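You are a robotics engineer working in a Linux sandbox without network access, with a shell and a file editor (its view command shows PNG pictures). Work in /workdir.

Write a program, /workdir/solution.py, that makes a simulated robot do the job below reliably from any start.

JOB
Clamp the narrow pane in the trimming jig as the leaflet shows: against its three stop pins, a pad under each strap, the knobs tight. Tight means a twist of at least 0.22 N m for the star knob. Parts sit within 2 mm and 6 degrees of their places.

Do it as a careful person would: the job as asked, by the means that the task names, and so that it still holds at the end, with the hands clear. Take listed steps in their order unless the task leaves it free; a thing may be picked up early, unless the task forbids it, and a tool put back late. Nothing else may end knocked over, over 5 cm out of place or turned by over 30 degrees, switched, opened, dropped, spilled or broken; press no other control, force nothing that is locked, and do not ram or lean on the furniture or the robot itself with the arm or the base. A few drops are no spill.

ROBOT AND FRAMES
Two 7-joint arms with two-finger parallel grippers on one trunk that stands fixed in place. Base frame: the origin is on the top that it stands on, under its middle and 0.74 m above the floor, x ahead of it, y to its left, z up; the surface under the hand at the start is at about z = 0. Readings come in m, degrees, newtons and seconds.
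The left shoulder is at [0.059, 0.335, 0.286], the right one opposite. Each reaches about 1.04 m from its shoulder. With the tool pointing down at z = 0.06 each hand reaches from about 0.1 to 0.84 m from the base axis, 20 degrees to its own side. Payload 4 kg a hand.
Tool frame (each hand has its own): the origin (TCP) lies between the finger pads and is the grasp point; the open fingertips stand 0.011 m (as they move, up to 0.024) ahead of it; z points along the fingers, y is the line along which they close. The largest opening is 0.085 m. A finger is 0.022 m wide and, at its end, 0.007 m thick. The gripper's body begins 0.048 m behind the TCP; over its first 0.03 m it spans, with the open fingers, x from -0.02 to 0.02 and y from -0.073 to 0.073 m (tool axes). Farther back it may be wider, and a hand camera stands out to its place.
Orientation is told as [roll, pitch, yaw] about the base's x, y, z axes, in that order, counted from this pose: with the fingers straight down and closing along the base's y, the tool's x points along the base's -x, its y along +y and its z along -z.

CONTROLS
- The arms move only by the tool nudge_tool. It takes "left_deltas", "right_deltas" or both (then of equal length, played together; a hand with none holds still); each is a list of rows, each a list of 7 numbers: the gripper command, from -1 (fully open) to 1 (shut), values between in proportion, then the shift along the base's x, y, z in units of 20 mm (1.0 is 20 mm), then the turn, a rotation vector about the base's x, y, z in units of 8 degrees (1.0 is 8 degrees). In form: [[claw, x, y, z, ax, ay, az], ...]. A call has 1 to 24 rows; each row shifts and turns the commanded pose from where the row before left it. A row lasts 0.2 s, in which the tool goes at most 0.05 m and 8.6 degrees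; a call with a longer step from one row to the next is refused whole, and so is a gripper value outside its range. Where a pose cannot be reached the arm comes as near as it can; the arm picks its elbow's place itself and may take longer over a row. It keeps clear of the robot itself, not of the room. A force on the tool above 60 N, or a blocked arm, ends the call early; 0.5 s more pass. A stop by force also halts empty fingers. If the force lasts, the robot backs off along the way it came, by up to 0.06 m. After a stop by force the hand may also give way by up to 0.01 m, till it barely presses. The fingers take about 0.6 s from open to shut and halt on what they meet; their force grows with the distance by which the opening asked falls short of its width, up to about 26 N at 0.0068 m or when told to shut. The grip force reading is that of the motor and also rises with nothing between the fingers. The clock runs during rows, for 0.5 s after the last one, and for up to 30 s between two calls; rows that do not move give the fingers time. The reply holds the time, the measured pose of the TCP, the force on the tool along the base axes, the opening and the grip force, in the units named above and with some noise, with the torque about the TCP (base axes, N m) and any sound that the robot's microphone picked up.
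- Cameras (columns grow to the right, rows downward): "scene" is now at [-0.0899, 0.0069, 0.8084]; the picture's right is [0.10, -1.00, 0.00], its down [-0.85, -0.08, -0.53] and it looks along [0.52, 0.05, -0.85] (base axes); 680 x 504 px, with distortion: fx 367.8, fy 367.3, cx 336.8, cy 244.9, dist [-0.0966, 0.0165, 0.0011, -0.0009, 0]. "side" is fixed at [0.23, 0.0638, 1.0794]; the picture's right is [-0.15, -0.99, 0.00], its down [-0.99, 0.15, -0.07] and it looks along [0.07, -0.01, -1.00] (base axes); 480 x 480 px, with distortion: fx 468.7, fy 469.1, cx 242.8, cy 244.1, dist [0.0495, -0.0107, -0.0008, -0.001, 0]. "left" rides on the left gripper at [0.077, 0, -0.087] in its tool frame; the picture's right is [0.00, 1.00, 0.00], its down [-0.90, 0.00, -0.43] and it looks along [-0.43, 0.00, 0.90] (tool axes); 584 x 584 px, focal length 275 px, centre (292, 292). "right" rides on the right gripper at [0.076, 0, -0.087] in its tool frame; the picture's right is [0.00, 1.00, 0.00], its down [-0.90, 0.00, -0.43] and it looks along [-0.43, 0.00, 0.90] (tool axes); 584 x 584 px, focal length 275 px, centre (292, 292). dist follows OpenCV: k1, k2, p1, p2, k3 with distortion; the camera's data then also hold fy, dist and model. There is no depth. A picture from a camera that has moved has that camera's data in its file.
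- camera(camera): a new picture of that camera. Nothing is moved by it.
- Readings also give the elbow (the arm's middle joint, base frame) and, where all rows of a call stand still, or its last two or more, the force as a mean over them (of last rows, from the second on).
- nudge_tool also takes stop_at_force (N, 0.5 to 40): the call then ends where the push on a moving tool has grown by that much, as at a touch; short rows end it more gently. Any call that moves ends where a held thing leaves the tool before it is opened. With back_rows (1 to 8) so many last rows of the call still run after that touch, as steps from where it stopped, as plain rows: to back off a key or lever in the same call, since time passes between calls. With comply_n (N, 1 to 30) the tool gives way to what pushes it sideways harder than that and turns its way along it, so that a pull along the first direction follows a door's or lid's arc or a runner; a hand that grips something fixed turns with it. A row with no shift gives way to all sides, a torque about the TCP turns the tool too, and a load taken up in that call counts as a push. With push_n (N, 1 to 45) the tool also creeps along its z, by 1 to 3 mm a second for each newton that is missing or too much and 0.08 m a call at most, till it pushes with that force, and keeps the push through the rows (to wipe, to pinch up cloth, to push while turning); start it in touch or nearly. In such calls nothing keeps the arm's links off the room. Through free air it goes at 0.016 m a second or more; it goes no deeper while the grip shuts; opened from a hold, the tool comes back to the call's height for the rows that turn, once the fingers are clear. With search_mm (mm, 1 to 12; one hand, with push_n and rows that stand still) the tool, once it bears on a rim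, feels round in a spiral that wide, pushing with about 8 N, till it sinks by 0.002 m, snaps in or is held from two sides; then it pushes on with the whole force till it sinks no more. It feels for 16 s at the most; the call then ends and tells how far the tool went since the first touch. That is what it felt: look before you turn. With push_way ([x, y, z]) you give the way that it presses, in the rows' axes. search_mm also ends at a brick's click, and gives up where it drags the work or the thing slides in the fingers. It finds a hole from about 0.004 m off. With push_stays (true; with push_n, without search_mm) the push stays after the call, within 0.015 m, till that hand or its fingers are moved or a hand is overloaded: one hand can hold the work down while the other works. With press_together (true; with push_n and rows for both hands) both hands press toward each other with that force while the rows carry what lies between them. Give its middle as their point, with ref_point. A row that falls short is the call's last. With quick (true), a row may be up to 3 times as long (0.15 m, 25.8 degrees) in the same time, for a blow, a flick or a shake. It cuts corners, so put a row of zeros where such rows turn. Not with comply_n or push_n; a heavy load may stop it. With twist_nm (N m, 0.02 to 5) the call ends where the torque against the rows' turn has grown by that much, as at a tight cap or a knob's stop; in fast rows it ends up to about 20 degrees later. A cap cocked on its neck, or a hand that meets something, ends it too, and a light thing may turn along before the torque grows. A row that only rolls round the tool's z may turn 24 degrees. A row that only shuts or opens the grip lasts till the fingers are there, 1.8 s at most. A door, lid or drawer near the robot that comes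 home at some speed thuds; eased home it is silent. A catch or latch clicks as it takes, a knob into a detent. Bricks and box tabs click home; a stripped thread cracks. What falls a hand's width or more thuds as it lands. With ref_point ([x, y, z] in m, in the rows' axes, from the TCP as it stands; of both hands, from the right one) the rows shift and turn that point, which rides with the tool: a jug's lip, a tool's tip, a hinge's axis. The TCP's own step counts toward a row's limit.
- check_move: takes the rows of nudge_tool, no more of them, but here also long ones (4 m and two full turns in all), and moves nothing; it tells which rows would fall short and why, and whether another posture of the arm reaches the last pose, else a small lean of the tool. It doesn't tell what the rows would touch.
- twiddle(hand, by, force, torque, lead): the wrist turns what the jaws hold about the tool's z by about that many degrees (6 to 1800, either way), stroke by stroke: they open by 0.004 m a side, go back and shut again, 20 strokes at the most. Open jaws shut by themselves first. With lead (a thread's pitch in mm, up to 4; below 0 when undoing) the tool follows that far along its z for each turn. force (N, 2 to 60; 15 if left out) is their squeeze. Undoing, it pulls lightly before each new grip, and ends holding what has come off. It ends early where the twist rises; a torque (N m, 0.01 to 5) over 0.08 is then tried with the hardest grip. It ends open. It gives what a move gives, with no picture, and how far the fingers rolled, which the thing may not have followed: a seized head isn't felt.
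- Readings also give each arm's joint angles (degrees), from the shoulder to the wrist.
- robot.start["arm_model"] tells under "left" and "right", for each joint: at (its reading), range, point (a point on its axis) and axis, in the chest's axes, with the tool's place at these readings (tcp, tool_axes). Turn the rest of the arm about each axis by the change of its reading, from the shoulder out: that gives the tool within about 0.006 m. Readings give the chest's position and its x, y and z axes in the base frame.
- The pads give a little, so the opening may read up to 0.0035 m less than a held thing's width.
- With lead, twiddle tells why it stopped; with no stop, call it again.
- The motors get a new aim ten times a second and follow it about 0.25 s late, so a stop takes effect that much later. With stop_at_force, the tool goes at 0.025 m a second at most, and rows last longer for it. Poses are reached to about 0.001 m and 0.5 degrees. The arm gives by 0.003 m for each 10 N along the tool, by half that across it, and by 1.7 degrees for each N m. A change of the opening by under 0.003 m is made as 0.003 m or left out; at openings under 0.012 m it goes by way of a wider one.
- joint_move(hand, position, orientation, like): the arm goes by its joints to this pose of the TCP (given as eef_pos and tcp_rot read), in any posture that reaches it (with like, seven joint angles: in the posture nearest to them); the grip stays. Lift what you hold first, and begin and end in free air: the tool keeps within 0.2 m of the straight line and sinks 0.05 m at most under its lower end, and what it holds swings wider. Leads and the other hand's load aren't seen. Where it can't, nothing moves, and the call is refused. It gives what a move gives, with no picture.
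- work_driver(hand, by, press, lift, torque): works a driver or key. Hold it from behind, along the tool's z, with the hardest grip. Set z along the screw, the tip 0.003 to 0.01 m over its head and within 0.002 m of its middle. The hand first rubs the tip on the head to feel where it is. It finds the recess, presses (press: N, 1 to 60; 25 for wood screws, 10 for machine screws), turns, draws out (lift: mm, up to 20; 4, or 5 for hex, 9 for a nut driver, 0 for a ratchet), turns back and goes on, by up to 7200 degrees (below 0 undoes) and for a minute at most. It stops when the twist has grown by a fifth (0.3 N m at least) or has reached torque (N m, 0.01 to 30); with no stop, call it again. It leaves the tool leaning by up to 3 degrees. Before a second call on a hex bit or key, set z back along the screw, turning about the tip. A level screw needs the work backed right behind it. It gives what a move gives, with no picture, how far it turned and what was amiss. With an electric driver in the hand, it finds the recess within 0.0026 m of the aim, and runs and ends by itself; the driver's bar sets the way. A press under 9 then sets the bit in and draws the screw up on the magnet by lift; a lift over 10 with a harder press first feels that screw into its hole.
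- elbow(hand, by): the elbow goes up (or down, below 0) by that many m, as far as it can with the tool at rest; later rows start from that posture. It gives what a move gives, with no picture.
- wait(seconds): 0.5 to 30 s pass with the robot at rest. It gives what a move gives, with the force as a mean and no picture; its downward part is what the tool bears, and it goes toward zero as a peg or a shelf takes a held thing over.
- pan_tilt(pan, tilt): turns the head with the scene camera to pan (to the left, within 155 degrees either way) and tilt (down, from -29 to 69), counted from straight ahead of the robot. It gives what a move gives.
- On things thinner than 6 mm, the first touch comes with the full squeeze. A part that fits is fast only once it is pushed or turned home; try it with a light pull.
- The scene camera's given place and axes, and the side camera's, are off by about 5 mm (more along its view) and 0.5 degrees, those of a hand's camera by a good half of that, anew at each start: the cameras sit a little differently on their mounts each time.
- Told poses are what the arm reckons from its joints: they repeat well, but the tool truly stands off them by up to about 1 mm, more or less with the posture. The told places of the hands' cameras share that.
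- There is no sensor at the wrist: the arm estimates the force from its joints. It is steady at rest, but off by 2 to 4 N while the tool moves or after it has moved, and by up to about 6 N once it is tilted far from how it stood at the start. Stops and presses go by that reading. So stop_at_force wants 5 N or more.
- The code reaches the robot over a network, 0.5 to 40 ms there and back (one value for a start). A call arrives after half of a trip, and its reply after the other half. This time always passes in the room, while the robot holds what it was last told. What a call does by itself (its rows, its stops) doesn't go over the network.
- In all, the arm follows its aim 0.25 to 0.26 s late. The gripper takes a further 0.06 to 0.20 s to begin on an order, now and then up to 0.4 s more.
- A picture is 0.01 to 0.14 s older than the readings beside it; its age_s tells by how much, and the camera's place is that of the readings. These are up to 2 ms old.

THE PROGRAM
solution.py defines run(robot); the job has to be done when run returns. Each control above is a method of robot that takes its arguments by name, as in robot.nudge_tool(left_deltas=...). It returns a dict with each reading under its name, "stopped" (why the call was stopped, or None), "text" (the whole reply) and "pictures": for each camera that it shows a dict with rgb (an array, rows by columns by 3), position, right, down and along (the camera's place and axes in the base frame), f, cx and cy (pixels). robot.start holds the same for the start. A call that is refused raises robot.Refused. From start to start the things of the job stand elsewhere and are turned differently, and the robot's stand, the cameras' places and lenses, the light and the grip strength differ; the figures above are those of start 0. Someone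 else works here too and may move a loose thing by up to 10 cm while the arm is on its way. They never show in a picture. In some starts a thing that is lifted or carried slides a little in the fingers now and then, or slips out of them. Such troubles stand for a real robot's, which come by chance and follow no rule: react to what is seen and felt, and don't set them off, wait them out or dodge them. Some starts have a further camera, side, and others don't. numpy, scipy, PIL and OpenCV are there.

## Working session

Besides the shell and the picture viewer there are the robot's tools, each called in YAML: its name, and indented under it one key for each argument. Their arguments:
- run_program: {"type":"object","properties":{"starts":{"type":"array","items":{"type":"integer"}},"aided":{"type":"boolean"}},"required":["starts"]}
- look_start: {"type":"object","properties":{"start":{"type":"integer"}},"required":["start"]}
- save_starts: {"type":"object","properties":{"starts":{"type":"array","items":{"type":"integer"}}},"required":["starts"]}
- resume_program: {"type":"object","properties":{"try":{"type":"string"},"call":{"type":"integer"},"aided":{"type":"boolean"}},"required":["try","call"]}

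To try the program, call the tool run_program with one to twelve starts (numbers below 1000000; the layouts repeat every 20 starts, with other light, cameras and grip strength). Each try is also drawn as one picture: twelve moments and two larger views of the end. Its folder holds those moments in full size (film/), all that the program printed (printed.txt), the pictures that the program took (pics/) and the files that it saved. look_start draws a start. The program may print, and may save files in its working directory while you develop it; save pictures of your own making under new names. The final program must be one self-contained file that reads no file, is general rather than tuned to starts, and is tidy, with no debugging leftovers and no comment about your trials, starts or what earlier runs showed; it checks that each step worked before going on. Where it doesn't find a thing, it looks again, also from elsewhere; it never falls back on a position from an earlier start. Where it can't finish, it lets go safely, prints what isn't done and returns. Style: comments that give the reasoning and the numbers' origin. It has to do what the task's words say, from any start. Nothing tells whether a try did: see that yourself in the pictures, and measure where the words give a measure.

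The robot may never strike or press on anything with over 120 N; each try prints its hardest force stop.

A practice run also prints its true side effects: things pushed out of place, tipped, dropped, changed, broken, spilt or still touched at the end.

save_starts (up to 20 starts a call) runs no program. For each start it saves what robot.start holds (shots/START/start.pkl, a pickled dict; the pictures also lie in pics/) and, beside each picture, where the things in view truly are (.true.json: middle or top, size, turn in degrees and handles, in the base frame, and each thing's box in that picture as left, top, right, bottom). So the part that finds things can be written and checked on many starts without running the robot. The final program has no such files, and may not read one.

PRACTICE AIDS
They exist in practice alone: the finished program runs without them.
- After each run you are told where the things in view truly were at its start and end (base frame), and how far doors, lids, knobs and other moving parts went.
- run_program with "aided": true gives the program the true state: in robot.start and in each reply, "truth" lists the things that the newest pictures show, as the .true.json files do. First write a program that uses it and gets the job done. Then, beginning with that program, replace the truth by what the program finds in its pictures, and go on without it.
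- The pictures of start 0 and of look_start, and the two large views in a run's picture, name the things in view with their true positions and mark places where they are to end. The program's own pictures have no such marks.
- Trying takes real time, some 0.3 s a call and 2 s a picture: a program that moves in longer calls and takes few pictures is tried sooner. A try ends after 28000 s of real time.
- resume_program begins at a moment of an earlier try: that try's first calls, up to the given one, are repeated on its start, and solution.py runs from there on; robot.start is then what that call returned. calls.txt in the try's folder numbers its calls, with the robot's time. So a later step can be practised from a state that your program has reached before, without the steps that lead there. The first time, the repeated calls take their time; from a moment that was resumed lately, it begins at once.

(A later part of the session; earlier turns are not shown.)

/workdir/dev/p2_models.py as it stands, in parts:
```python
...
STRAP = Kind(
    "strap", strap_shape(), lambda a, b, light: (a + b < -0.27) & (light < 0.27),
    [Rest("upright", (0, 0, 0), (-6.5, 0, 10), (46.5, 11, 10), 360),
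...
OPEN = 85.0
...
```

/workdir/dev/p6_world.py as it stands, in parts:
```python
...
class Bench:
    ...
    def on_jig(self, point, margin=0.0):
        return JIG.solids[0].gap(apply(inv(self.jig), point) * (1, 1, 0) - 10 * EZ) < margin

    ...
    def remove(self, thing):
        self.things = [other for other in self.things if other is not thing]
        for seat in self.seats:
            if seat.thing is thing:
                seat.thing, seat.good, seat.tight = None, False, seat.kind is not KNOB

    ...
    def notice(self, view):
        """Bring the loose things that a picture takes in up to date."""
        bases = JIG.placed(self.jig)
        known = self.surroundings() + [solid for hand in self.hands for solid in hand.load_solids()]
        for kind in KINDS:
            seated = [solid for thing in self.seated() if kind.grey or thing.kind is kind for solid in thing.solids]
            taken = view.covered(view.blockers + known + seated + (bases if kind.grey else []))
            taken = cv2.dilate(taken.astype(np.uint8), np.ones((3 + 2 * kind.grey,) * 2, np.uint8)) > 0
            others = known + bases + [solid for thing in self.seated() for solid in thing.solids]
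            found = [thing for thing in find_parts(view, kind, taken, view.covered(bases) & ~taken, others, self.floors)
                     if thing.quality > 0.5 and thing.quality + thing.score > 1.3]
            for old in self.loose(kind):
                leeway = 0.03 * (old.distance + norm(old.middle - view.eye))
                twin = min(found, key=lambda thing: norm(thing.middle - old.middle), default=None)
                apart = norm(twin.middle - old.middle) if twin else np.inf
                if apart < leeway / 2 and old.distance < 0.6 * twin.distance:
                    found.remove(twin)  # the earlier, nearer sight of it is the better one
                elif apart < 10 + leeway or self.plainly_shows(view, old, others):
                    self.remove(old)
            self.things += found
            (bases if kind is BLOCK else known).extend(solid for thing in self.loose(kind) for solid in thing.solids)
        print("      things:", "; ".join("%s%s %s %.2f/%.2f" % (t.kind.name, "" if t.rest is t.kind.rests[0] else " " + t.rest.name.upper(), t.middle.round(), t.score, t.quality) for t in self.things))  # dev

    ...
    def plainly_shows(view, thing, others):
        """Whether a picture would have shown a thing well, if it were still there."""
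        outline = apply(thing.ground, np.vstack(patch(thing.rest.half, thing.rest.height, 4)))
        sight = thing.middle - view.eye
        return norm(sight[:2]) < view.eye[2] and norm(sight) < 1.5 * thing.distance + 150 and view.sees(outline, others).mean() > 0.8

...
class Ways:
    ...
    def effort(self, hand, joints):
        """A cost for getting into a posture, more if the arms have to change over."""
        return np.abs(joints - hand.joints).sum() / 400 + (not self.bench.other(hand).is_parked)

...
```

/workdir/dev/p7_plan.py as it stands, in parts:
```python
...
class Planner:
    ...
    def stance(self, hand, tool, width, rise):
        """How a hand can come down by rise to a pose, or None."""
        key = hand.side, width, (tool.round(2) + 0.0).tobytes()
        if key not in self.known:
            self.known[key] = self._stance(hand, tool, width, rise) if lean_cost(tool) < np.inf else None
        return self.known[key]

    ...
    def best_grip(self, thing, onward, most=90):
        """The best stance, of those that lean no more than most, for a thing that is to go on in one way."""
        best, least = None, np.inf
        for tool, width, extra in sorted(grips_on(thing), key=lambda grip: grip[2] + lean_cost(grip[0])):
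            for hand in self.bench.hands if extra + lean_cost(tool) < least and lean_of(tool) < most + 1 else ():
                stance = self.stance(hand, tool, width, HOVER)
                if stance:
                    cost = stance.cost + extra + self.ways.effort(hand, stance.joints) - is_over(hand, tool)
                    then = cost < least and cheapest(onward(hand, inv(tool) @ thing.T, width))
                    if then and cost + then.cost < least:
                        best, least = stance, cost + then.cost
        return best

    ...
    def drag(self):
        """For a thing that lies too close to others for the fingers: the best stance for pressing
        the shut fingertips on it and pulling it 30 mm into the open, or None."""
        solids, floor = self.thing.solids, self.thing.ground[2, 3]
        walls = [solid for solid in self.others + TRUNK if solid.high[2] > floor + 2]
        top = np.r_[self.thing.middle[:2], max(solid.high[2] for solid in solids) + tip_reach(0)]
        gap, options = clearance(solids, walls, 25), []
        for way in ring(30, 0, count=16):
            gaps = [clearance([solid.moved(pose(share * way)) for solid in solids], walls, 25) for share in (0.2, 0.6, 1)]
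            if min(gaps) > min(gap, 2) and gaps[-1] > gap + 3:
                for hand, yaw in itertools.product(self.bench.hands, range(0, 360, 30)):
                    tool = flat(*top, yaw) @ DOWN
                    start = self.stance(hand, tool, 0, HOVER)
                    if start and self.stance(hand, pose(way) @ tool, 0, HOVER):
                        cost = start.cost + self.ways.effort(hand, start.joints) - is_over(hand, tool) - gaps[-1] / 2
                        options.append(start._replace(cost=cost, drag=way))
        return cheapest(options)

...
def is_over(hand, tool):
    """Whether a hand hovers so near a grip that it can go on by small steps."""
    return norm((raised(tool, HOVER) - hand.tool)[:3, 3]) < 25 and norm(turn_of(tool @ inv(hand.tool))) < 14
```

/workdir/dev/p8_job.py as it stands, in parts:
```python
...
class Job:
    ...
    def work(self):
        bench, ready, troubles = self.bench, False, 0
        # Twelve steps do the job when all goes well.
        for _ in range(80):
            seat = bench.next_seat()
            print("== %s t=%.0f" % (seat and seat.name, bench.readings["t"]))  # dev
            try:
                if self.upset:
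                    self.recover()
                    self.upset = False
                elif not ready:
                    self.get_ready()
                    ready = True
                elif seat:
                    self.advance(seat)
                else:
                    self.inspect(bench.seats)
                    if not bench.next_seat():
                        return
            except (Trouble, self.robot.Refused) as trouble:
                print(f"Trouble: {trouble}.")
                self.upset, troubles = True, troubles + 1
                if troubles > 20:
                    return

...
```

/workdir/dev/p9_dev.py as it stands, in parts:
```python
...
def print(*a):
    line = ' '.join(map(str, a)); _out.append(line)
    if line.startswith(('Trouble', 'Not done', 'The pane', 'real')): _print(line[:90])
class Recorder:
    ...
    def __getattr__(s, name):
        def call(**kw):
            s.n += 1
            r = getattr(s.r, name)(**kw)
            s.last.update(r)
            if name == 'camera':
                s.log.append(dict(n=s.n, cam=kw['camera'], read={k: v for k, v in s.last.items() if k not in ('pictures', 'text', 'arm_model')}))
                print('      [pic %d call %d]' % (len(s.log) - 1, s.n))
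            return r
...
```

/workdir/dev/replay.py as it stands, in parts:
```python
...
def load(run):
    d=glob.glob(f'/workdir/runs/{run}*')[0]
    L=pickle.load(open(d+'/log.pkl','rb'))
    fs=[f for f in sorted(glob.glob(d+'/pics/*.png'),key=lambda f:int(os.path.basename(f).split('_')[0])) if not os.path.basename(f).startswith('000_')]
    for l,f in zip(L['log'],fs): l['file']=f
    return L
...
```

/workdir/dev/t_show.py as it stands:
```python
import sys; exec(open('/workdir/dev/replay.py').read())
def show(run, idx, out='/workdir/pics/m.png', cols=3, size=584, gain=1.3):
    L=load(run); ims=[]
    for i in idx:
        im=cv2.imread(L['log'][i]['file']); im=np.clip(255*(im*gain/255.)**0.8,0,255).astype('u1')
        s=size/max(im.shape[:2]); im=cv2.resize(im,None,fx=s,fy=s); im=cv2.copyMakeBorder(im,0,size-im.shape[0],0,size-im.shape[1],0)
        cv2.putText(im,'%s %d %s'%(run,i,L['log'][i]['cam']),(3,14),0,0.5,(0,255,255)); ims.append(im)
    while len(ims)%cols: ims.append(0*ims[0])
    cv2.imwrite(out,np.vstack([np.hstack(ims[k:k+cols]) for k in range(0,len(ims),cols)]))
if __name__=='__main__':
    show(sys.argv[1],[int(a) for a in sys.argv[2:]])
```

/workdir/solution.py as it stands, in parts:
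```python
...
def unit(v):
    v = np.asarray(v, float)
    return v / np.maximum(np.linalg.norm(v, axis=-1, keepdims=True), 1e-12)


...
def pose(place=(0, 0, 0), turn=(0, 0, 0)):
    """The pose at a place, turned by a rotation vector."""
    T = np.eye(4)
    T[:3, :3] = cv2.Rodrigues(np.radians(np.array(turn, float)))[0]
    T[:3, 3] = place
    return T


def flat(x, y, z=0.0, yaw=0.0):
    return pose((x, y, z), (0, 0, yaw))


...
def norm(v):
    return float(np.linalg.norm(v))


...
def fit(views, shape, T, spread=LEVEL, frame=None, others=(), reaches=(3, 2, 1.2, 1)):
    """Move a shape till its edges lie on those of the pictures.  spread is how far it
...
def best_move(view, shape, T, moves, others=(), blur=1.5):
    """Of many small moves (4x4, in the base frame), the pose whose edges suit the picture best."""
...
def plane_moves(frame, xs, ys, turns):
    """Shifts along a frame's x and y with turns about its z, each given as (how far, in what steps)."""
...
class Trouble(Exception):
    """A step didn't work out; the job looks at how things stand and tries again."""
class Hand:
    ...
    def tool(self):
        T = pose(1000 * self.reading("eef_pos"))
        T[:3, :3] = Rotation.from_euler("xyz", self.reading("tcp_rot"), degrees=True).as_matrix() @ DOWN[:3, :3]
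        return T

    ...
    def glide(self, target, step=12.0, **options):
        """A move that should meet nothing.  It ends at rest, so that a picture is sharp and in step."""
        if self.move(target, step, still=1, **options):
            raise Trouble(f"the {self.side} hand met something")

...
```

```bash
cd /workdir; cp -r dev dev_010; python3 - <<'E'
import re
def sub(f,a,b):
    s=open(f).read(); assert s.count(a)==1,(f,a,s.count(a)); open(f,'w').write(s.replace(a,b))
sub('dev/p2_models.py','(a + b < -0.27) & (light < 0.27)','(a + b < -0.27) & (light < 0.45)')
sub('dev/p7_plan.py','self.ways.effort(hand, stance.joints) - is_over(hand, tool)','self.ways.effort(hand, stance.joints) - 4 * is_over(hand, tool)')
sub('dev/p7_plan.py','self.ways.effort(hand, start.joints) - is_over(hand, tool)','self.ways.effort(hand, start.joints) - 4 * is_over(hand, tool)')
E
cat > dev/stress.py <<'E'

# ---- stress: drop loads on purpose (practice only) ----
_go = Ways.go
_drops = collections.Counter()
_rng = None
STRESS = dict(p=0.55, most=1, data=True)
def go(self, hand, target, joints):
    global _rng
    b = self.bench
    if _rng is None: _rng = np.random.default_rng(int(abs(b.robot.start['left_eef_pos'][0] * 1e4 + b.robot.start['right_eef_pos'][1] * 1e6)))
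    start = hand.tool
    _go(self, hand, target, joints)
    if hand.load and b.on_jig(target[:3, 3]) and norm((start - target)[:2, 3]) > 60:
        key = hand.load.kind.name, sum(s.thing is not None for s in b.seats)
        _drops[key] += 1
        if _drops[key] <= STRESS['most'] and _rng.random() < STRESS['p']:
            way = unit((target - start)[:3, 3] * (1, 1, 0))
            back = -way * _rng.uniform(20, 150) + np.r_[_rng.normal(0, 12, 2), 0]
            try: hand.glide(pose(back - 30 * way) @ hand.aim @ flat(0, 0, 0, _rng.uniform(-25, 25)))
            except Trouble: return _go(self, hand, target, joints)
            name = hand.load.kind.name
            print('DROP', name, hand.tool[:3, 3].round())
            claw = 1 - 2 * (hand.width + 14) / OPEN
            v = _rng.uniform(0.5, 1.2)
            rows = [[1.0, *map(float, way * v), 0, 0, 0]] + [[float(claw), *map(float, way * v), 0, 0, 0]] * 3
            hand.load = None
            hand.call('nudge_tool', **{hand.side + '_deltas': rows})
            hand.call('wait', seconds=1.0); hand.aim = hand.tool; hand.asked = hand.opening
            raise Trouble(f'DROPPED {name}')
Ways.go = go
E
python3 - <<'E'
def sub(f,a,b):
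    s=open(f).read(); assert s.count(a)==1,(f,a,s.count(a)); open(f,'w').write(s.replace(a,b))
sub('/workdir/dev/p9_dev.py',"s.last.update(r)\n","s.last.update(r)\n            if name == 'camera' and 'truth' in r: s.last['truth_of'] = r['truth']\n")
sub('/workdir/dev/p6_world.py','''                elif apart < 10 + leeway or self.plainly_shows(view, old, others):
                    self.remove(old)
''','''                elif apart < 10 + leeway:
                    self.remove(old)
                elif self.plainly_shows(view, old, others):
                    # A shadow or a neighbour may spoil its patch of colour while its edges still show.
                    T, _ = best_move(view, kind.shape, old.T, plane_moves(old.ground, (6, 1), (6, 1), (4, 2)), others, 1.0)
                    old.T, old.quality = fit([view], kind.shape, T, others=others, reaches=(2, 1.2, 1))
                    if old.quality < 0.75:
                        self.remove(old)
''')
E
cat > build.sh <<'E'
cd /workdir
if [ "$1" = final ]; then cat dev/p[1-8]_*.py | grep -v '# dev$' > solution.py
elif [ "$1" = stress ]; then cat dev/p[1-9]_*.py dev/stress.py > solution.py
else cat dev/p[1-9]_*.py > solution.py; fi
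python3 -c "import ast;ast.parse(open('solution.py').read())"
E
sed -i 's/if troubles > 20:/if troubles > 20:/' dev/p8_job.py; sh build.sh stress; sed -i 's/if troubles > 20:/if troubles > 11:/' solution.py; tail -5 solution.py
```

```text
            hand.load = None
            hand.call('nudge_tool', **{hand.side + '_deltas': rows})
            hand.call('wait', seconds=1.0); hand.aim = hand.tool; hand.asked = hand.opening
            raise Trouble(f'DROPPED {name}')
Ways.go = go
```

run_program:
  starts: [1000,1001,1002,1003,1005,1006,1007,1010,1012,1015,1016,1018]
  aided: true

```text
start 1000: the program ran to its end; ended at 491 s after 244 calls; force stops 0; side effects: none; picture: runs/011_start1000/film.png
truly, at the start (base frame, m): stop pin middle [0.623, 0.271, 0.017], turned -155.0 degrees; stop pin middle [0.467, 0.415, 0.017], turned 75.0 degrees; stop pin middle [0.341, 0.265, 0.017], turned 166.0 degrees; narrow framed pane middle [0.208, 0.266, 0.005], turned -80.0 degrees; plywood pad middle [0.214, 0.067, 0.006], turned 170.0 degrees; short clamp strap middle [0.424, -0.089, 0.006], turned -36.0 degrees; plywood pad middle [0.265, -0.182, 0.006], turned 146.0 degrees; short clamp strap middle [0.305, -0.061, 0.006], turned -93.0 degrees; star knob middle [0.25, -0.292, 0.011], turned 73.0 degrees; star knob middle [0.345, -0.218, 0.011], turned -38.0 degrees; leaflet middle [0.602, -0.022, 0.133], turned -91.0 degrees; pin block middle [0.405, 0.37, 0.01], turned -90.0 degrees; masking tape middle [0.715, 0.58, 0.013], turned -90.0 degrees
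truly, at the end (base frame, m): stop pin middle [0.424, 0.142, 0.057], turned 139.0 degrees; stop pin middle [0.355, 0.184, 0.023], turned 15.0 degrees; stop pin middle [0.318, 0.15, 0.023], turned -124.0 degrees; narrow framed pane middle [0.208, 0.266, 0.005], turned -80.0 degrees; plywood pad middle [0.214, 0.067, 0.006], turned 170.0 degrees; short clamp strap middle [0.424, -0.089, 0.006], turned -36.0 degrees; plywood pad middle [0.265, -0.182, 0.006], turned 146.0 degrees; short clamp strap middle [0.305, -0.061, 0.006], turned -93.0 degrees; star knob middle [0.25, -0.292, 0.011], turned 73.0 degrees; star knob middle [0.345, -0.218, 0.011], turned -38.0 degrees
Trouble: DROPPED stop pin.
Trouble: DROPPED stop pin.
Trouble: no hand can get at the stop pin.
Trouble: no hand can get at the stop pin.
Trouble: no hand can get at the stop pin.
Trouble: no hand can get at the stop pin.
Trouble: no hand can get at the stop pin.
Trouble: no hand can get at the stop pin.
Trouble: no hand can get at the stop pin.
Trouble: no hand can get at the stop pin.
Trouble: no hand can get at the stop pin.
Trouble: no hand can get at the stop pin.
Not done: right stop pin, pane, left pad, right pad, left strap, right strap, left star kn
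real 675 cpu 133

start 1001: the program ran to its end; ended at 558 s after 268 calls; force stops 0; side effects: none; picture: runs/011_start1001/film.png
truly, at the start (base frame, m): stop pin middle [0.285, 0.277, 0.017], turned -149.0 degrees; stop pin middle [0.423, 0.266, 0.017], turned -134.0 degrees; stop pin middle [0.466, 0.204, 0.017], turned -169.0 degrees; narrow framed pane middle [0.099, 0.165, 0.005], turned 33.0 degrees; plywood pad middle [0.141, 0.051, 0.006], turned 128.0 degrees; short clamp strap middle [0.388, -0.186, 0.006], turned -61.0 degrees; plywood pad middle [0.132, -0.185, 0.006], turned 59.0 degrees; short clamp strap middle [0.269, -0.158, 0.006], turned 54.0 degrees; star knob middle [0.17, -0.313, 0.011], turned -134.0 degrees; star knob middle [0.306, -0.369, 0.011], turned -79.0 degrees; leaflet middle [0.568, -0.04, 0.133], turned -95.0 degrees; pin block middle [0.355, 0.32, 0.01], turned -90.0 degrees
truly, at the end (base frame, m): stop pin middle [0.305, 0.134, 0.023], turned -151.0 degrees; stop pin middle [0.32, 0.126, 0.029], turned 154.0 degrees; stop pin middle [0.269, 0.1, 0.023], turned 176.0 degrees; narrow framed pane middle [0.099, 0.165, 0.005], turned 33.0 degrees; plywood pad middle [0.141, 0.051, 0.006], turned 128.0 degrees; short clamp strap middle [0.388, -0.186, 0.006], turned -61.0 degrees; plywood pad middle [0.132, -0.185, 0.006], turned 59.0 degrees; short clamp strap middle [0.269, -0.158, 0.006], turned 54.0 degrees; star knob middle [0.17, -0.313, 0.011], turned -134.0 degrees; star knob middle [0.306, -0.369, 0.011], turned -79.0 degrees
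Trouble: DROPPED stop pin.
Trouble: the stop pin slipped out of the left hand.
Trouble: DROPPED stop pin.
Trouble: the stop pin is no longer where it was.
Trouble: DROPPED stop pin.
Trouble: the stop pin slipped out of the left hand.
Trouble: no hand can get at the stop pin.
Trouble: no hand can get at the stop pin.
Trouble: no hand can get at the stop pin.
Trouble: no hand can get at the stop pin.
Trouble: no hand can get at the stop pin.
Trouble: no hand can get at the stop pin.
Not done: right stop pin, pane, left pad, right pad, left strap, right strap, left star kn
real 744 cpu 124

start 1002: the program ran to its end; ended at 2439 s after 1411 calls; force stops 0; side effects: none; picture: runs/011_start1002/film.png
truly, at the start (base frame, m): stop pin middle [0.328, 0.415, 0.017], turned -137.0 degrees; stop pin middle [0.512, 0.236, 0.017], turned 70.0 degrees; stop pin middle [0.425, 0.184, 0.017], turned -83.0 degrees; narrow framed pane middle [0.186, 0.257, 0.005], turned 64.0 degrees; plywood pad middle [0.179, -0.129, 0.006], turned -104.0 degrees; short clamp strap middle [0.37, -0.218, 0.006], turned 96.0 degrees; plywood pad middle [0.21, -0.229, 0.006], turned -9.0 degrees; short clamp strap middle [0.26, -0.299, 0.006], turned -65.0 degrees; star knob middle [0.3, -0.457, 0.011], turned 108.0 degrees; star knob middle [0.443, -0.353, 0.011], turned -54.0 degrees; leaflet middle [0.609, -0.068, 0.133], turned -97.0 degrees; pin block middle [0.405, 0.27, 0.01], turned -90.0 degrees
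truly, at the end (base frame, m): stop pin middle [0.202, -0.005, 0.009], turned 45.0 degrees; stop pin middle [0.355, 0.084, 0.023], turned 41.0 degrees; stop pin middle [0.318, 0.05, 0.023], turned 107.0 degrees; narrow framed pane middle [0.186, 0.257, 0.005], turned 64.0 degrees; plywood pad middle [0.179, -0.129, 0.006], turned -104.0 degrees; short clamp strap middle [0.37, -0.218, 0.006], turned 96.0 degrees; plywood pad middle [0.21, -0.229, 0.006], turned -9.0 degrees; short clamp strap middle [0.26, -0.299, 0.006], turned -65.0 degrees; star knob middle [0.3, -0.457, 0.011], turned 108.0 degrees; star knob middle [0.443, -0.353, 0.011], turned -54.0 degrees
Trouble: the stop pin slipped out of the left hand.
Trouble: DROPPED stop pin.
Trouble: the stop pin slipped out of the right hand.
Trouble: the stop pin slipped out of the right hand.
Trouble: the stop pin slipped out of the right hand.
Trouble: DROPPED stop pin.
Trouble: the stop pin slipped out of the right hand.
Trouble: the stop pin slipped out of the right hand.
Trouble: the right hand met something.
Trouble: the stop pin slipped out of the right hand.
Not done: right stop pin, pane, left pad, right pad, left strap, right strap, left star kn
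real 2709 cpu 666

start 1003: the program ran to its end; ended at 1658 s after 732 calls; force stops 0; side effects: none; picture: runs/011_start1003/film.png
truly, at the start (base frame, m): stop pin middle [0.333, 0.309, 0.017], turned 121.0 degrees; stop pin middle [0.581, 0.191, 0.017], turned 97.0 degrees; stop pin middle [0.508, 0.125, 0.017], turned -28.0 degrees; narrow framed pane middle [0.267, 0.246, 0.005], turned -88.0 degrees; plywood pad middle [0.203, -0.042, 0.006], turned 37.0 degrees; short clamp strap middle [0.436, -0.19, 0.006], turned 101.0 degrees; plywood pad middle [0.209, -0.186, 0.006], turned -93.0 degrees; short clamp strap middle [0.321, -0.273, 0.006], turned -40.0 degrees; star knob middle [0.179, -0.321, 0.011], turned 1.0 degrees; star knob middle [0.452, -0.336, 0.011], turned -145.0 degrees; pin block middle [0.405, 0.27, 0.01], turned -90.0 degrees; leaflet middle [0.678, -0.124, 0.133], turned -81.0 degrees
truly, at the end (base frame, m): stop pin middle [0.355, 0.084, 0.023], turned 117.0 degrees; stop pin middle [0.319, -0.05, 0.023], turned 40.0 degrees; stop pin middle [0.319, 0.05, 0.023], turned 4.0 degrees; narrow framed pane middle [0.33, 0.135, 0.029], turned -94.0 degrees; plywood pad middle [0.203, -0.042, 0.006], turned 37.0 degrees; short clamp strap middle [0.436, -0.19, 0.006], turned 101.0 degrees; plywood pad middle [0.209, -0.186, 0.006], turned -93.0 degrees; short clamp strap middle [0.321, -0.273, 0.006], turned -40.0 degrees; star knob middle [0.179, -0.321, 0.011], turned 1.0 degrees; star knob middle [0.452, -0.336, 0.011], turned -145.0 degrees
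Trouble: DROPPED pane.
Trouble: no loose pane is to be seen.
Trouble: no loose pane is to be seen.
Trouble: no loose pane is to be seen.
Trouble: no loose pane is to be seen.
Trouble: no loose pane is to be seen.
Trouble: no loose pane is to be seen.
Trouble: no loose pane is to be seen.
Trouble: no loose pane is to be seen.
Trouble: no loose pane is to be seen.
Trouble: no loose pane is to be seen.
Trouble: no loose pane is to be seen.
Not done: pane, left pad, right pad, left strap, right strap, left star knob, right star k
real 2172 cpu 605

start 1005: the program ran to its end; ended at 1259 s after 674 calls; force stops 0; side effects: none; picture: runs/011_start1005/film.png
truly, at the start (base frame, m): stop pin middle [0.492, 0.18, 0.017], turned -166.0 degrees; stop pin middle [0.493, 0.125, 0.017], turned -27.0 degrees; stop pin middle [0.479, -0.041, 0.017], turned -53.0 degrees; narrow framed pane middle [0.259, 0.076, 0.005], turned 70.0 degrees; plywood pad middle [0.218, -0.347, 0.006], turned 155.0 degrees; short clamp strap middle [0.509, -0.349, 0.006], turned 80.0 degrees; plywood pad middle [0.364, -0.476, 0.006], turned -162.0 degrees; short clamp strap middle [0.443, -0.42, 0.006], turned -80.0 degrees; star knob middle [0.199, -0.577, 0.011], turned -34.0 degrees; star knob middle [0.421, -0.552, 0.011], turned 4.0 degrees; leaflet middle [0.659, -0.066, 0.133], turned -79.0 degrees; tape measure middle [0.725, -0.63, 0.033], turned -115.0 degrees; pin block middle [0.405, 0.12, 0.01], turned -90.0 degrees
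truly, at the end (base frame, m): stop pin middle [0.355, -0.066, 0.023], turned 138.0 degrees; stop pin middle [0.319, -0.2, 0.023], turned -62.0 degrees; stop pin middle [0.319, -0.1, 0.023], turned 42.0 degrees; narrow framed pane middle [0.361, -0.124, 0.037], turned 77.0 degrees; plywood pad middle [0.218, -0.347, 0.006], turned 155.0 degrees; short clamp strap middle [0.509, -0.349, 0.006], turned 80.0 degrees; plywood pad middle [0.364, -0.476, 0.006], turned -162.0 degrees; short clamp strap middle [0.443, -0.42, 0.006], turned -80.0 degrees; star knob middle [0.199, -0.577, 0.011], turned -34.0 degrees; star knob middle [0.421, -0.552, 0.011], turned 4.0 degrees
Trouble: the stop pin slipped out of the left hand.
Trouble: DROPPED stop pin.
Trouble: DROPPED pane.
Trouble: no loose pane is to be seen.
Trouble: no loose pane is to be seen.
Trouble: no loose pane is to be seen.
Trouble: no loose pane is to be seen.
Trouble: no loose pane is to be seen.
Trouble: no loose pane is to be seen.
Trouble: no loose pane is to be seen.
Trouble: no loose pane is to be seen.
Trouble: no loose pane is to be seen.
Not done: pane, left pad, right pad, left strap, right strap, left star knob, right star k
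real 1490 cpu 250

start 1006: the program ran to its end; ended at 2095 s after 1173 calls; force stops 0; side effects: none; picture: runs/011_start1006/film.png
truly, at the start (base frame, m): stop pin middle [0.574, 0.444, 0.017], turned 127.0 degrees; stop pin middle [0.493, 0.337, 0.017], turned -22.0 degrees; stop pin middle [0.548, 0.271, 0.017], turned 0.0 degrees; narrow framed pane middle [0.273, 0.361, 0.005], turned 117.0 degrees; plywood pad middle [0.195, -0.03, 0.006], turned 28.0 degrees; short clamp strap middle [0.415, -0.067, 0.006], turned -56.0 degrees; plywood pad middle [0.287, -0.072, 0.006], turned -84.0 degrees; short clamp strap middle [0.335, -0.185, 0.006], turned -69.0 degrees; star knob middle [0.112, -0.238, 0.011], turned 45.0 degrees; star knob middle [0.256, -0.268, 0.011], turned 79.0 degrees; pin block middle [0.405, 0.37, 0.01], turned -90.0 degrees; leaflet middle [0.628, 0.008, 0.133], turned -100.0 degrees
truly, at the end (base frame, m): stop pin middle [0.355, 0.184, 0.023], turned 69.0 degrees; stop pin middle [0.319, 0.05, 0.023], turned -132.0 degrees; stop pin middle [0.319, 0.15, 0.023], turned 114.0 degrees; narrow framed pane middle [0.318, 0.236, 0.025], turned 70.0 degrees; plywood pad middle [0.195, -0.03, 0.006], turned 28.0 degrees; short clamp strap middle [0.415, -0.067, 0.006], turned -56.0 degrees; plywood pad middle [0.287, -0.072, 0.006], turned -84.0 degrees; short clamp strap middle [0.335, -0.185, 0.006], turned -69.0 degrees; star knob middle [0.112, -0.238, 0.011], turned 45.0 degrees; star knob middle [0.256, -0.268, 0.011], turned 79.0 degrees; pin block middle [0.405, 0.373, 0.01], turned -90.0 degrees
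Trouble: DROPPED stop pin.
Trouble: the stop pin is no longer where it was.
Trouble: DROPPED stop pin.
Trouble: the stop pin slipped out of the right hand.
Trouble: DROPPED pane.
Trouble: no loose pane is to be seen.
Trouble: the pane is no longer where it was.
Trouble: the pane is no longer where it was.
Trouble: the pane is no longer where it was.
Trouble: the pane is no longer where it was.
Trouble: the pane is no longer where it was.
Trouble: the pane is no longer where it was.
Not done: pane, left pad, right pad, left strap, right strap, left star knob, right star k
real 2480 cpu 609

start 1007: the program ran to its end; ended at 949 s after 492 calls; force stops 0; side effects: none; picture: runs/011_start1007/film.png
truly, at the start (base frame, m): stop pin middle [0.344, 0.385, 0.017], turned 165.0 degrees; stop pin middle [0.361, 0.298, 0.017], turned -101.0 degrees; stop pin middle [0.489, 0.114, 0.023], turned -92.0 degrees; narrow framed pane middle [0.174, 0.254, 0.005], turned -69.0 degrees; plywood pad middle [0.144, -0.029, 0.006], turned 171.0 degrees; short clamp strap middle [0.397, -0.205, 0.006], turned -45.0 degrees; plywood pad middle [0.288, -0.234, 0.006], turned -7.0 degrees; short clamp strap middle [0.418, -0.323, 0.006], turned 61.0 degrees; star knob middle [0.186, -0.392, 0.011], turned -139.0 degrees; star knob middle [0.459, -0.44, 0.011], turned 1.0 degrees; pin block middle [0.491, 0.164, 0.01], turned -92.0 degrees; leaflet middle [0.636, 0.017, 0.133], turned -92.0 degrees
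truly, at the end (base frame, m): stop pin middle [0.355, 0.084, 0.023], turned 137.0 degrees; stop pin middle [0.318, 0.05, 0.023], turned -43.0 degrees; stop pin middle [0.318, -0.05, 0.023], turned 52.0 degrees; narrow framed pane middle [0.359, -0.017, 0.025], turned -89.0 degrees; plywood pad middle [0.359, 0.026, 0.034], turned 91.0 degrees; short clamp strap middle [0.397, -0.205, 0.006], turned -45.0 degrees; plywood pad middle [0.202, 0.001, 0.006], turned -89.0 degrees; short clamp strap middle [0.415, -0.018, 0.037], turned -180.0 degrees; star knob middle [0.186, -0.392, 0.011], turned -139.0 degrees; star knob middle [0.459, -0.44, 0.011], turned 1.0 degrees
Trouble: DROPPED stop pin.
Trouble: DROPPED stop pin.
Trouble: DROPPED pane.
Trouble: DROPPED pad.
Trouble: DROPPED pad.
Trouble: DROPPED strap.
Trouble: the right hand missed the pad.
Trouble: the right hand missed the pad.
Trouble: the right hand missed the pad.
Trouble: the right hand missed the pad.
Trouble: the right hand missed the pad.
Trouble: the pad is no longer where it was.
Not done: pane, left pad, right pad, left strap, right strap, left star knob, right star k
real 1135 cpu 169

start 1010: the program ran to its end; ended at 1442 s after 795 calls; force stops 0; side effects: none; picture: runs/011_start1010/film.png
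truly, at the start (base frame, m): stop pin middle [0.353, 0.4, 0.017], turned -28.0 degrees; stop pin middle [0.474, 0.254, 0.017], turned 76.0 degrees; stop pin middle [0.518, 0.05, 0.017], turned -16.0 degrees; narrow framed pane middle [0.227, 0.278, 0.005], turned -83.0 degrees; plywood pad middle [0.167, -0.045, 0.006], turned -42.0 degrees; short clamp strap middle [0.341, -0.193, 0.006], turned -102.0 degrees; plywood pad middle [0.11, -0.224, 0.006], turned -109.0 degrees; short clamp strap middle [0.456, -0.208, 0.006], turned -104.0 degrees; star knob middle [0.316, -0.381, 0.011], turned 149.0 degrees; star knob middle [0.446, -0.329, 0.011], turned -179.0 degrees; leaflet middle [0.674, -0.02, 0.133], turned -100.0 degrees; pin block middle [0.405, 0.27, 0.01], turned -90.0 degrees; tape measure middle [0.725, -0.48, 0.033], turned -115.0 degrees
truly, at the end (base frame, m): stop pin middle [0.355, 0.084, 0.023], turned -67.0 degrees; stop pin middle [0.318, 0.05, 0.023], turned 47.0 degrees; stop pin middle [0.318, -0.05, 0.023], turned -47.0 degrees; narrow framed pane middle [0.354, 0.0, 0.025], turned -90.0 degrees; plywood pad middle [0.356, 0.044, 0.034], turned -91.0 degrees; short clamp strap middle [0.393, 0.044, 0.046], turned -90.0 degrees; plywood pad middle [0.355, -0.045, 0.034], turned -91.0 degrees; short clamp strap middle [0.423, -0.098, 0.029], turned 110.0 degrees; star knob middle [0.316, -0.381, 0.011], turned 149.0 degrees; star knob middle [0.446, -0.329, 0.011], turned -179.0 degrees
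Trouble: the stop pin is no longer where it was.
Trouble: DROPPED strap.
Trouble: no loose strap is to be seen.
Trouble: no loose strap is to be seen.
Trouble: no loose strap is to be seen.
Trouble: no loose strap is to be seen.
Trouble: no loose strap is to be seen.
Trouble: no loose strap is to be seen.
Trouble: no loose strap is to be seen.
Trouble: no loose strap is to be seen.
Trouble: no loose strap is to be seen.
Trouble: no loose strap is to be seen.
Not done: right strap, left star knob, right star knob.
real 1708 cpu 320

start 1012: the program ran to its end; ended at 2738 s after 1584 calls; force stops 0; side effects: none; picture: runs/011_start1012/film.png
truly, at the start (base frame, m): stop pin middle [0.567, 0.281, 0.017], turned -41.0 degrees; stop pin middle [0.396, 0.278, 0.023], turned -100.0 degrees; stop pin middle [0.491, 0.244, 0.017], turned -160.0 degrees; narrow framed pane middle [0.264, 0.254, 0.005], turned -61.0 degrees; plywood pad middle [0.221, -0.111, 0.006], turned 159.0 degrees; short clamp strap middle [0.37, -0.195, 0.006], turned -6.0 degrees; plywood pad middle [0.21, -0.308, 0.006], turned -165.0 degrees; short clamp strap middle [0.286, -0.22, 0.006], turned -101.0 degrees; star knob middle [0.233, -0.377, 0.011], turned -34.0 degrees; star knob middle [0.409, -0.342, 0.011], turned -82.0 degrees; pin block middle [0.396, 0.278, 0.01], turned -100.0 degrees; leaflet middle [0.64, -0.038, 0.133], turned -107.0 degrees
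truly, at the end (base frame, m): stop pin middle [0.355, 0.084, 0.023], turned -72.0 degrees; stop pin middle [0.319, 0.05, 0.023], turned -131.0 degrees; stop pin middle [0.204, 0.0, 0.009], turned 90.0 degrees; narrow framed pane middle [0.264, 0.254, 0.005], turned -61.0 degrees; plywood pad middle [0.221, -0.111, 0.006], turned 159.0 degrees; short clamp strap middle [0.37, -0.195, 0.006], turned -6.0 degrees; plywood pad middle [0.21, -0.308, 0.006], turned -165.0 degrees; short clamp strap middle [0.286, -0.22, 0.006], turned -101.0 degrees; star knob middle [0.233, -0.377, 0.011], turned -34.0 degrees; star knob middle [0.409, -0.342, 0.011], turned -82.0 degrees
Trouble: DROPPED stop pin.
Not done: right stop pin, pane, left pad, right pad, left strap, right strap, left star kn
real 2994 cpu 798

start 1015: the program crashed; ended at 69 s after 32 calls; force stops 0; side effects: none; picture: runs/011_start1015/film.png
truly, at the start (base frame, m): stop pin middle [0.381, 0.328, 0.017], turned -137.0 degrees; stop pin middle [0.337, 0.284, 0.017], turned 177.0 degrees; stop pin middle [0.378, 0.066, 0.017], turned 50.0 degrees; narrow framed pane middle [0.207, 0.236, 0.005], turned 140.0 degrees; plywood pad middle [0.214, -0.215, 0.006], turned 26.0 degrees; short clamp strap middle [0.511, -0.264, 0.006], turned -100.0 degrees; plywood pad middle [0.426, -0.423, 0.006], turned 154.0 degrees; short clamp strap middle [0.456, -0.346, 0.006], turned -111.0 degrees; star knob middle [0.212, -0.348, 0.011], turned 133.0 degrees; star knob middle [0.473, -0.5, 0.011], turned 151.0 degrees; leaflet middle [0.6, 0.006, 0.133], turned -85.0 degrees; pin block middle [0.405, 0.17, 0.01], turned -90.0 degrees; tape measure middle [0.725, -0.58, 0.033],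 turned -115.0 degrees
truly, at the end (base frame, m): stop pin middle [0.381, 0.328, 0.017], turned -137.0 degrees; stop pin middle [0.337, 0.284, 0.017], turned 177.0 degrees; stop pin middle [0.378, 0.066, 0.017], turned 50.0 degrees; narrow framed pane middle [0.207, 0.236, 0.005], turned 140.0 degrees; plywood pad middle [0.214, -0.215, 0.006], turned 26.0 degrees; short clamp strap middle [0.511, -0.264, 0.006], turned -100.0 degrees; plywood pad middle [0.426, -0.423, 0.006], turned 154.0 degrees; short clamp strap middle [0.456, -0.346, 0.006], turned -111.0 degrees; star knob middle [0.212, -0.348, 0.011], turned 133.0 degrees; star knob middle [0.473, -0.5, 0.011], turned 151.0 degrees
Trouble: the right camera didn't see the jig well enough.
real 57 cpu 7
Traceback (most recent call last):
  File "solution.py", line 1994, in run
    try: _run(rec)
         ~~~~^^^^^
  File "solution.py", line 1965, in run
    job.work()
    ~~~~~~~~^^
  File "solution.py", line 1932, in work
    self.get_ready()
    ~~~~~~~~~~~~~~^^
  File "solution.py", line 1580, in get_ready
    bench.leaflet = find_leaflet(view)
                                 ^^^^
UnboundLocalError: cannot access local variable 'view' where it is not associated with a value

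start 1016: the program ran to its end; ended at 277 s after 164 calls; force stops 0; side effects: none; picture: runs/011_start1016/film.png
truly, at the start (base frame, m): stop pin middle [0.334, 0.252, 0.017], turned -57.0 degrees; stop pin middle [0.491, 0.27, 0.017], turned -134.0 degrees; stop pin middle [0.502, 0.052, 0.017], turned 141.0 degrees; narrow framed pane middle [0.2, 0.174, 0.005], turned -77.0 degrees; plywood pad middle [0.233, -0.115, 0.006], turned 7.0 degrees; short clamp strap middle [0.387, -0.192, 0.006], turned -95.0 degrees; plywood pad middle [0.069, -0.107, 0.006], turned 38.0 degrees; short clamp strap middle [0.375, -0.142, 0.006], turned -93.0 degrees; star knob middle [0.335, -0.247, 0.011], turned -63.0 degrees; star knob middle [0.401, -0.412, 0.011], turned -113.0 degrees; leaflet middle [0.667, 0.039, 0.133], turned -83.0 degrees; pin block middle [0.405, 0.27, 0.01], turned -90.0 degrees; tape measure middle [0.725, -0.48, 0.033], turned -115.0 degrees
truly, at the end (base frame, m): stop pin middle [0.318, 0.05, 0.023], turned -59.0 degrees; stop pin middle [0.355, 0.084, 0.023], turned -166.0 degrees; stop pin middle [0.527, 0.039, 0.009], turned 38.0 degrees; narrow framed pane middle [0.2, 0.174, 0.005], turned -77.0 degrees; plywood pad middle [0.233, -0.115, 0.006], turned 7.0 degrees; short clamp strap middle [0.387, -0.192, 0.006], turned -95.0 degrees; plywood pad middle [0.069, -0.107, 0.006], turned 38.0 degrees; short clamp strap middle [0.375, -0.142, 0.006], turned -93.0 degrees; star knob middle [0.335, -0.247, 0.011], turned -63.0 degrees; star knob middle [0.401, -0.412, 0.011], turned -113.0 degrees
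Trouble: DROPPED stop pin.
Trouble: no hand can get at the stop pin.
Trouble: no hand can get at the stop pin.
Trouble: no hand can get at the stop pin.
Trouble: no hand can get at the stop pin.
Trouble: no hand can get at the stop pin.
Trouble: no hand can get at the stop pin.
Trouble: no hand can get at the stop pin.
Trouble: no hand can get at the stop pin.
Trouble: no hand can get at the stop pin.
Trouble: no hand can get at the stop pin.
Trouble: no hand can get at the stop pin.
Not done: right stop pin, pane, left pad, right pad, left strap, right strap, left star kn
real 338 cpu 57

start 1018: the program ran to its end; ended at 1445 s after 790 calls; force stops 0; side effects: none; picture: runs/011_start1018/film.png
truly, at the start (base frame, m): stop pin middle [0.581, 0.34, 0.017], turned 45.0 degrees; stop pin middle [0.39, 0.406, 0.023], turned -98.0 degrees; stop pin middle [0.329, 0.311, 0.017], turned -129.0 degrees; narrow framed pane middle [0.232, 0.238, 0.005], turned -118.0 degrees; plywood pad middle [0.178, 0.028, 0.006], turned -54.0 degrees; short clamp strap middle [0.404, -0.12, 0.006], turned -102.0 degrees; plywood pad middle [0.198, -0.127, 0.006], turned -144.0 degrees; short clamp strap middle [0.433, -0.209, 0.006], turned -132.0 degrees; star knob middle [0.105, -0.218, 0.011], turned 179.0 degrees; star knob middle [0.283, -0.321, 0.011], turned -151.0 degrees; leaflet middle [0.598, -0.024, 0.133], turned -92.0 degrees; pin block middle [0.39, 0.406, 0.01], turned -98.0 degrees
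truly, at the end (base frame, m): stop pin middle [0.355, 0.184, 0.023], turned -16.0 degrees; stop pin middle [0.318, 0.05, 0.023], turned -156.0 degrees; stop pin middle [0.318, 0.15, 0.023], turned -157.0 degrees; narrow framed pane middle [0.355, 0.101, 0.025], turned -90.0 degrees; plywood pad middle [0.355, 0.144, 0.034], turned -90.0 degrees; short clamp strap middle [0.393, 0.145, 0.046], turned -90.0 degrees; plywood pad middle [0.355, 0.055, 0.034], turned 90.0 degrees; short clamp strap middle [0.413, -0.006, 0.026], turned -39.0 degrees; star knob middle [0.105, -0.218, 0.011], turned 179.0 degrees; star knob middle [0.283, -0.321, 0.011], turned -151.0 degrees; pin block middle [0.39, 0.406, 0.01], turned -98.0 degrees
Trouble: DROPPED pad.
Trouble: DROPPED strap.
Trouble: no loose strap is to be seen.
Trouble: no loose strap is to be seen.
Trouble: no loose strap is to be seen.
Trouble: no loose strap is to be seen.
Trouble: no loose strap is to be seen.
Trouble: no loose strap is to be seen.
Trouble: no loose strap is to be seen.
Trouble: no loose strap is to be seen.
Trouble: no loose strap is to be seen.
Trouble: no loose strap is to be seen.
Not done: right strap, left star knob, right star knob.
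real 1720 cpu 315
```

```bash
cd /workdir; cat runs/011_start1015/dev.txt | cut -c1-200; python3 dev/t_show.py 011_start1015 0 1 2 3 4; grep -v -E '^\s+(hop|jig|judge|things|\[pic)' runs/011_start1012/dev.txt | cut -c1-200 | sed -n '50,140p'
```

```text
== end stop pin t=0
      hop right [ 418. -458.  333.] 0 [  -2.   10.   21.   91.   -4.   79. -146.] off 1.0 5.6
      hop right [ 354. -560.  334.] 0 [ -57.    9.  -23.   92.    4.   79. -141.] off 4.0 8.7
      hop right [ 290. -662.  336.] 0 [ -88.   16.  -44.   87.   11.   82. -137.] off 5.0 10.7
      hop left [426. 134. 367.] 0 [ 17.  14. -15.  79.   4.  87. 137.] off 1.0 12.6
      hop left [392. 266. 359.] 0 [-29.   5. -44.  93.   3.  83. 136.] off 2.0 15.2
      hop left [358. 398. 351.] 0 [-90.  -3. -74.  99.  -3.  82. 135.] off 6.0 18.5
      hop left [324. 530. 344.] 0 [-85.   4. -52.  97.   3.  80. 134.] off 3.0 20.3
      hop left [290. 662. 336.] 0 [-88.  16. -44.  87.  11.  82. 133.] off 4.0 22.3
      [pic 0 call 12]
      hop right [ 306. -522.  288.] 0 [ -94.    4.  -60.  108.    4.   70. -135.] off 6.0 29.3
      hop right [ 321. -381.  242.] 0 [ -87.   -4.  -73.  121.   -4.   61. -135.] off 6.0 30.9
      hop right [ 337. -240.  195.] 0 [ -37.   13.  -65.  123.   15.   53. -135.] off 6.0 33.9
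      hop right [ 353. -100.  148.] 0 [  12.   24.  -35.  114.   19.   48. -135.] off 1.0 36.5
      [pic 1 call 18]
      cal view [351.8 -98.2  17.5] 0.42 [  11.5   25.5  -35.9  112.9   20.1   47.9 -135.3]
      [pic 2 call 20]
      cal view [355.8 -98.1  19. ] 0.44 [ -3.1  34.5 -60.  112.6  36.9  54.7 -61.7]
      [pic 3 call 22]
      cal view [354.  -96.9  24.8] 0.89 [-10.1  52.7 -84.8 112.4  56.1  72.8  25.2]
      [pic 4 call 24]
      cal view [ 352.6 -101.5   24.7] 0.9 [  -8.2   70.1 -102.1  112.4   66.9   92.9  123.2]
Trouble: the right camera didn't see the jig well enough.
== end stop pin t=49
== end stop pin t=52
      hop right [ 338. -240.  333.] 0 [ -56.   32. -113.  104.   29.   90.  138.] off 4.0 60.1
      hop right [ 322. -381.  334.] 0 [-76. -11. -53. 107.  -9.  80. 137.] off 4.0 63.4
      hop right [ 306. -522.  335.] 0 [-120.    3.  -87.  101.    3.   79.  135.] off 11.0 65.9
      hop right [ 290. -662.  336.] 0 [-88.  16. -44.  87.  11.  82. 133.] off 2.0 68.6
      two views [-0.15 -0.16 -0.43] 0.77 [222.2  -1.    8.6] -0.4
      gripped 17.5 [-0.7 -2.   1. ]
      load 0 0 0 [ 0.   -0.11 -0.27] [ 0.   0.  -0.1] 0.68
      load 0 15 0 [ 0.   -0.11 -0.27] [ 0.   0.  -0.1] 0.68
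      load 10 15 24 [ 1.68 -0.22 -2.26] [-0.  -1.1 -0.1] 0.77
   put stop pin on the bench [198.  -1.  27.] lean 0 cost 0.1 spare 12
      stopped: stopped in row 5 (left hand): the force on the tool changed by as much as was asked; the commanded pose now lies on the row's line, as far along as th
== end stop pin t=295
   pick stop pin upright [568. 281.  24.] left lean 0 cost 0.0 spare 12 None
      two views [-0.04 -0.18 -0.38] 0.9 [567.4 281.8  -0.4] -0.0
      gripped 17.5 [0.  0.6 1.2]
      load 0 0 0 [ 0.   -0.28 -0.3 ] [ 0. -0. -0.] 0.88
      load 0 15 0 [ 0.   -0.28 -0.3 ] [ 0. -0. -0.] 0.88
      load 10 15 24 [ 2.94 -0.09 -4.16] [ 0.   6.2 -0. ] 0.8
   put stop pin in end stop pin [357.  83.  49.] lean 0 cost 0.6 spare 12
      load 0 0 0 [ 0.    0.   -0.06] [ 0. -0.  0.] 0.82
      load 0 15 0 [ 0.    0.   -0.06] [ 0. -0.  0.] 0.82
      load 10 15 24 [ 1.67  0.08 -2.13] [ 0.   2.4 -0. ] 0.86
      load 0 0 0 [0.   0.03 0.04] [ 0. -0.  0.] 0.73
      load 0 15 0 [0.   0.03 0.04] [ 0. -0.  0.] 0.73
      load 10 15 24 [ 1.78  0.12 -2.25] [-0.   2.7  0. ] 0.76
      lowered [-0.39  0.    1.75] [ 0.4 -0.5  2.1] False
== left stop pin t=333
   pick stop pin on its side [198.  -1.   9.] left lean 0 cost 0.1 spare 12 None
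      two views [-0.12 -0.18 -0.42] 0.76 [222.   -1.    8.6] -4.9
      gripped 17.5 [-1.3  0.4 -0.3]
      load 0 0 0 [ 0.   -0.12 -0.03] [0.  0.  0.1] 0.74
      load 0 15 0 [ 0.   -0.12 -0.03] [0.  0.  0.1] 0.74
      load 10 15 24 [ 0.89 -0.22 -1.14] [ 0.  -0.1  0. ] 0.77
   put stop pin on the bench [198.  -0.  26.] lean 0 cost 0.1 spare 12
== left stop pin t=369
   pick stop pin on its side [198.  -0.   9.] left lean 0 cost 0.1 spare 12 None
      two views [-0.02 -0.18 -0.69] 0.73 [222.1  -0.2   8.3] -1.1
      gripped 17.5 [-1.4 -0.6  0.9]
      load 0 0 0 [0.   0.01 0.26] [ 0.  -0.   0.1] 0.72
      load 0 15 0 [0.   0.01 0.3 ] [-0.  -0.   0.1] 0.72
      load 10 15 24 [ 1.83 -0.08 -1.89] [-0.  -1.6 -0.1] 0.78
   put stop pin on the bench [198.  -0.  26.] lean 0 cost 0.1 spare 12
== left stop pin t=404
   pick stop pin on its side [198.  -0.   9.] left lean 0 cost 0.1 spare 12 None
      two views [-0.05 -0.26 -0.53] 0.79 [222.2  -0.3   8.5] -2.1
      gripped 17.5 [-2.  -1.1 -0.8]
      load 0 0 0 [ 0.   -0.18 -0.23] [ 0.  -0.   0.1] 0.71
      load 0 15 0 [ 0.   -0.18 -0.3 ] [ 0.  -0.   0.1] 0.71
      load 10 15 24 [ 1.34 -0.26 -1.91] [-0.  -0.8 -0.1] 0.76
   put stop pin on the bench [198.  -0.  27.] lean 0 cost 0.1 spare 12
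== left stop pin t=438
   pick stop pin on its side [197.  -0.   9.] left lean 0 cost 0.1 spare 12 None
      two views [-0.06 -0.2  -0.52] 0.75 [221.7   0.    8.5] -0.6
      gripped 17.5 [-1.7 -2.8  1.5]
      load 0 0 0 [ 0.   -0.06  0.35] [0.  0.  0.2] 0.72
      load 0 15 0 [ 0.   -0.05  0.38] [0.  0.  0.2] 0.71
      load 10 15 24 [ 1.66 -0.15 -1.66] [ 0. -1.  0.] 0.77
   put stop pin on the bench [198.  -0.  26.] lean 0 cost 0.1 spare 12
      stopped: stopped in row 4 (left hand): the force on the tool changed by as much as was asked; the commanded pose now lies on the row's line, as far along as th
== left stop pin t=473
   pick stop pin on its side [198.  -0.   9.] left lean 0 cost 0.1 spare 12 None
      two views [-0.07 -0.25 -0.57] 0.76 [222.4  -0.    8.4] -1.2
      gripped 17.5 [0.1 0.3 1. ]
      load 0 0 0 [0.   0.13 0.75] [-0.  -0.   0.1] 0.7
      load 0 15 0 [0.   0.13 0.8 ] [-0.  -0.   0.1] 0.7
      load 10 15 24 [ 2.29 -0.08 -2.  ] [-0. -1. -0.] 0.73
   put stop pin on the bench [198.  -0.  26.] lean 0 cost 0.1 spare 12
      stopped: stopped in row 4 (left hand): the force on the tool changed by as much as was asked; the commanded pose now lies on the row's line, as far along as th
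== left stop pin t=508
   pick stop pin on its side [197.  -0.   9.] left lean 0 cost 0.1 spare 12 None
      two views [-0.06 -0.24 -0.47] 0.78 [221.9  -0.4   8.5] -176.6
      gripped 17.5 [-1.4  0.1 -0.1]
      load 0 0 0 [ 0.   -0.08  0.22] [ 0.  -0.   0.2] 0.71
      load 0 15 0 [ 0.   -0.08  0.29] [ 0.  -0.   0.2] 0.7
      load 10 15 24 [ 1.51 -0.14 -1.35] [ 0.  -1.8  0. ] 0.77
   put stop pin on the bench [198.  -0.  26.] lean 0 cost 0.1 spare 12
== left stop pin t=543
   pick stop pin on its side [198.   0.   9.] left lean 0 cost 0.1 spare 12 None
      two views [-0.18 -0.16 -0.36] 0.76 [221.9   0.6   8.6] 0.5
      gripped 17.5 [-2.1 -0.6 -0.9]
      load 0 0 0 [ 0.   -0.15 -0.2 ] [ 0.  -0.  -0.3] 0.71
      load 0 15 0 [ 0.   -0.15 -0.2 ] [ 0.  -0.  -0.3] 0.71
      load 10 15 24 [ 1.33 -0.09 -1.66] [-0.  -1.1 -0.2] 0.75
   put stop pin on the bench [199.  -1.  27.] lean 0 cost 0.1 spare 12
== left stop pin t=580
   pick stop pin on its side [198.  -1.   9.] left lean 0 cost 0.1 spare 12 None
      two views [-0.1  -0.22 -0.67] 0.77 [221.7  -0.8   8.3] 0.5
      gripped 17.5 [-1.4 -1.2  1.6]
      load 0 0 0 [ 0.   -0.2   0.22] [ 0.   0.  -0.3] 0.75
      load 0 15 0 [ 0.   -0.2   0.22] [ 0.   0.  -0.3] 0.75
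      load 10 15 24 [ 1.5  -0.11 -1.61] [-0.   1.  -0.2] 0.77
   put stop pin on the bench [198.  -1.  26.] lean 0 cost 0.1 spare 12
== left stop pin t=615
   pick stop pin on its side [198.  -1.   9.] left lean 0 cost 0.1 spare 12 None
      two views [-0.05 -0.37 -0.54] 0.75 [222.4  -1.5   8.5] -0.6
```

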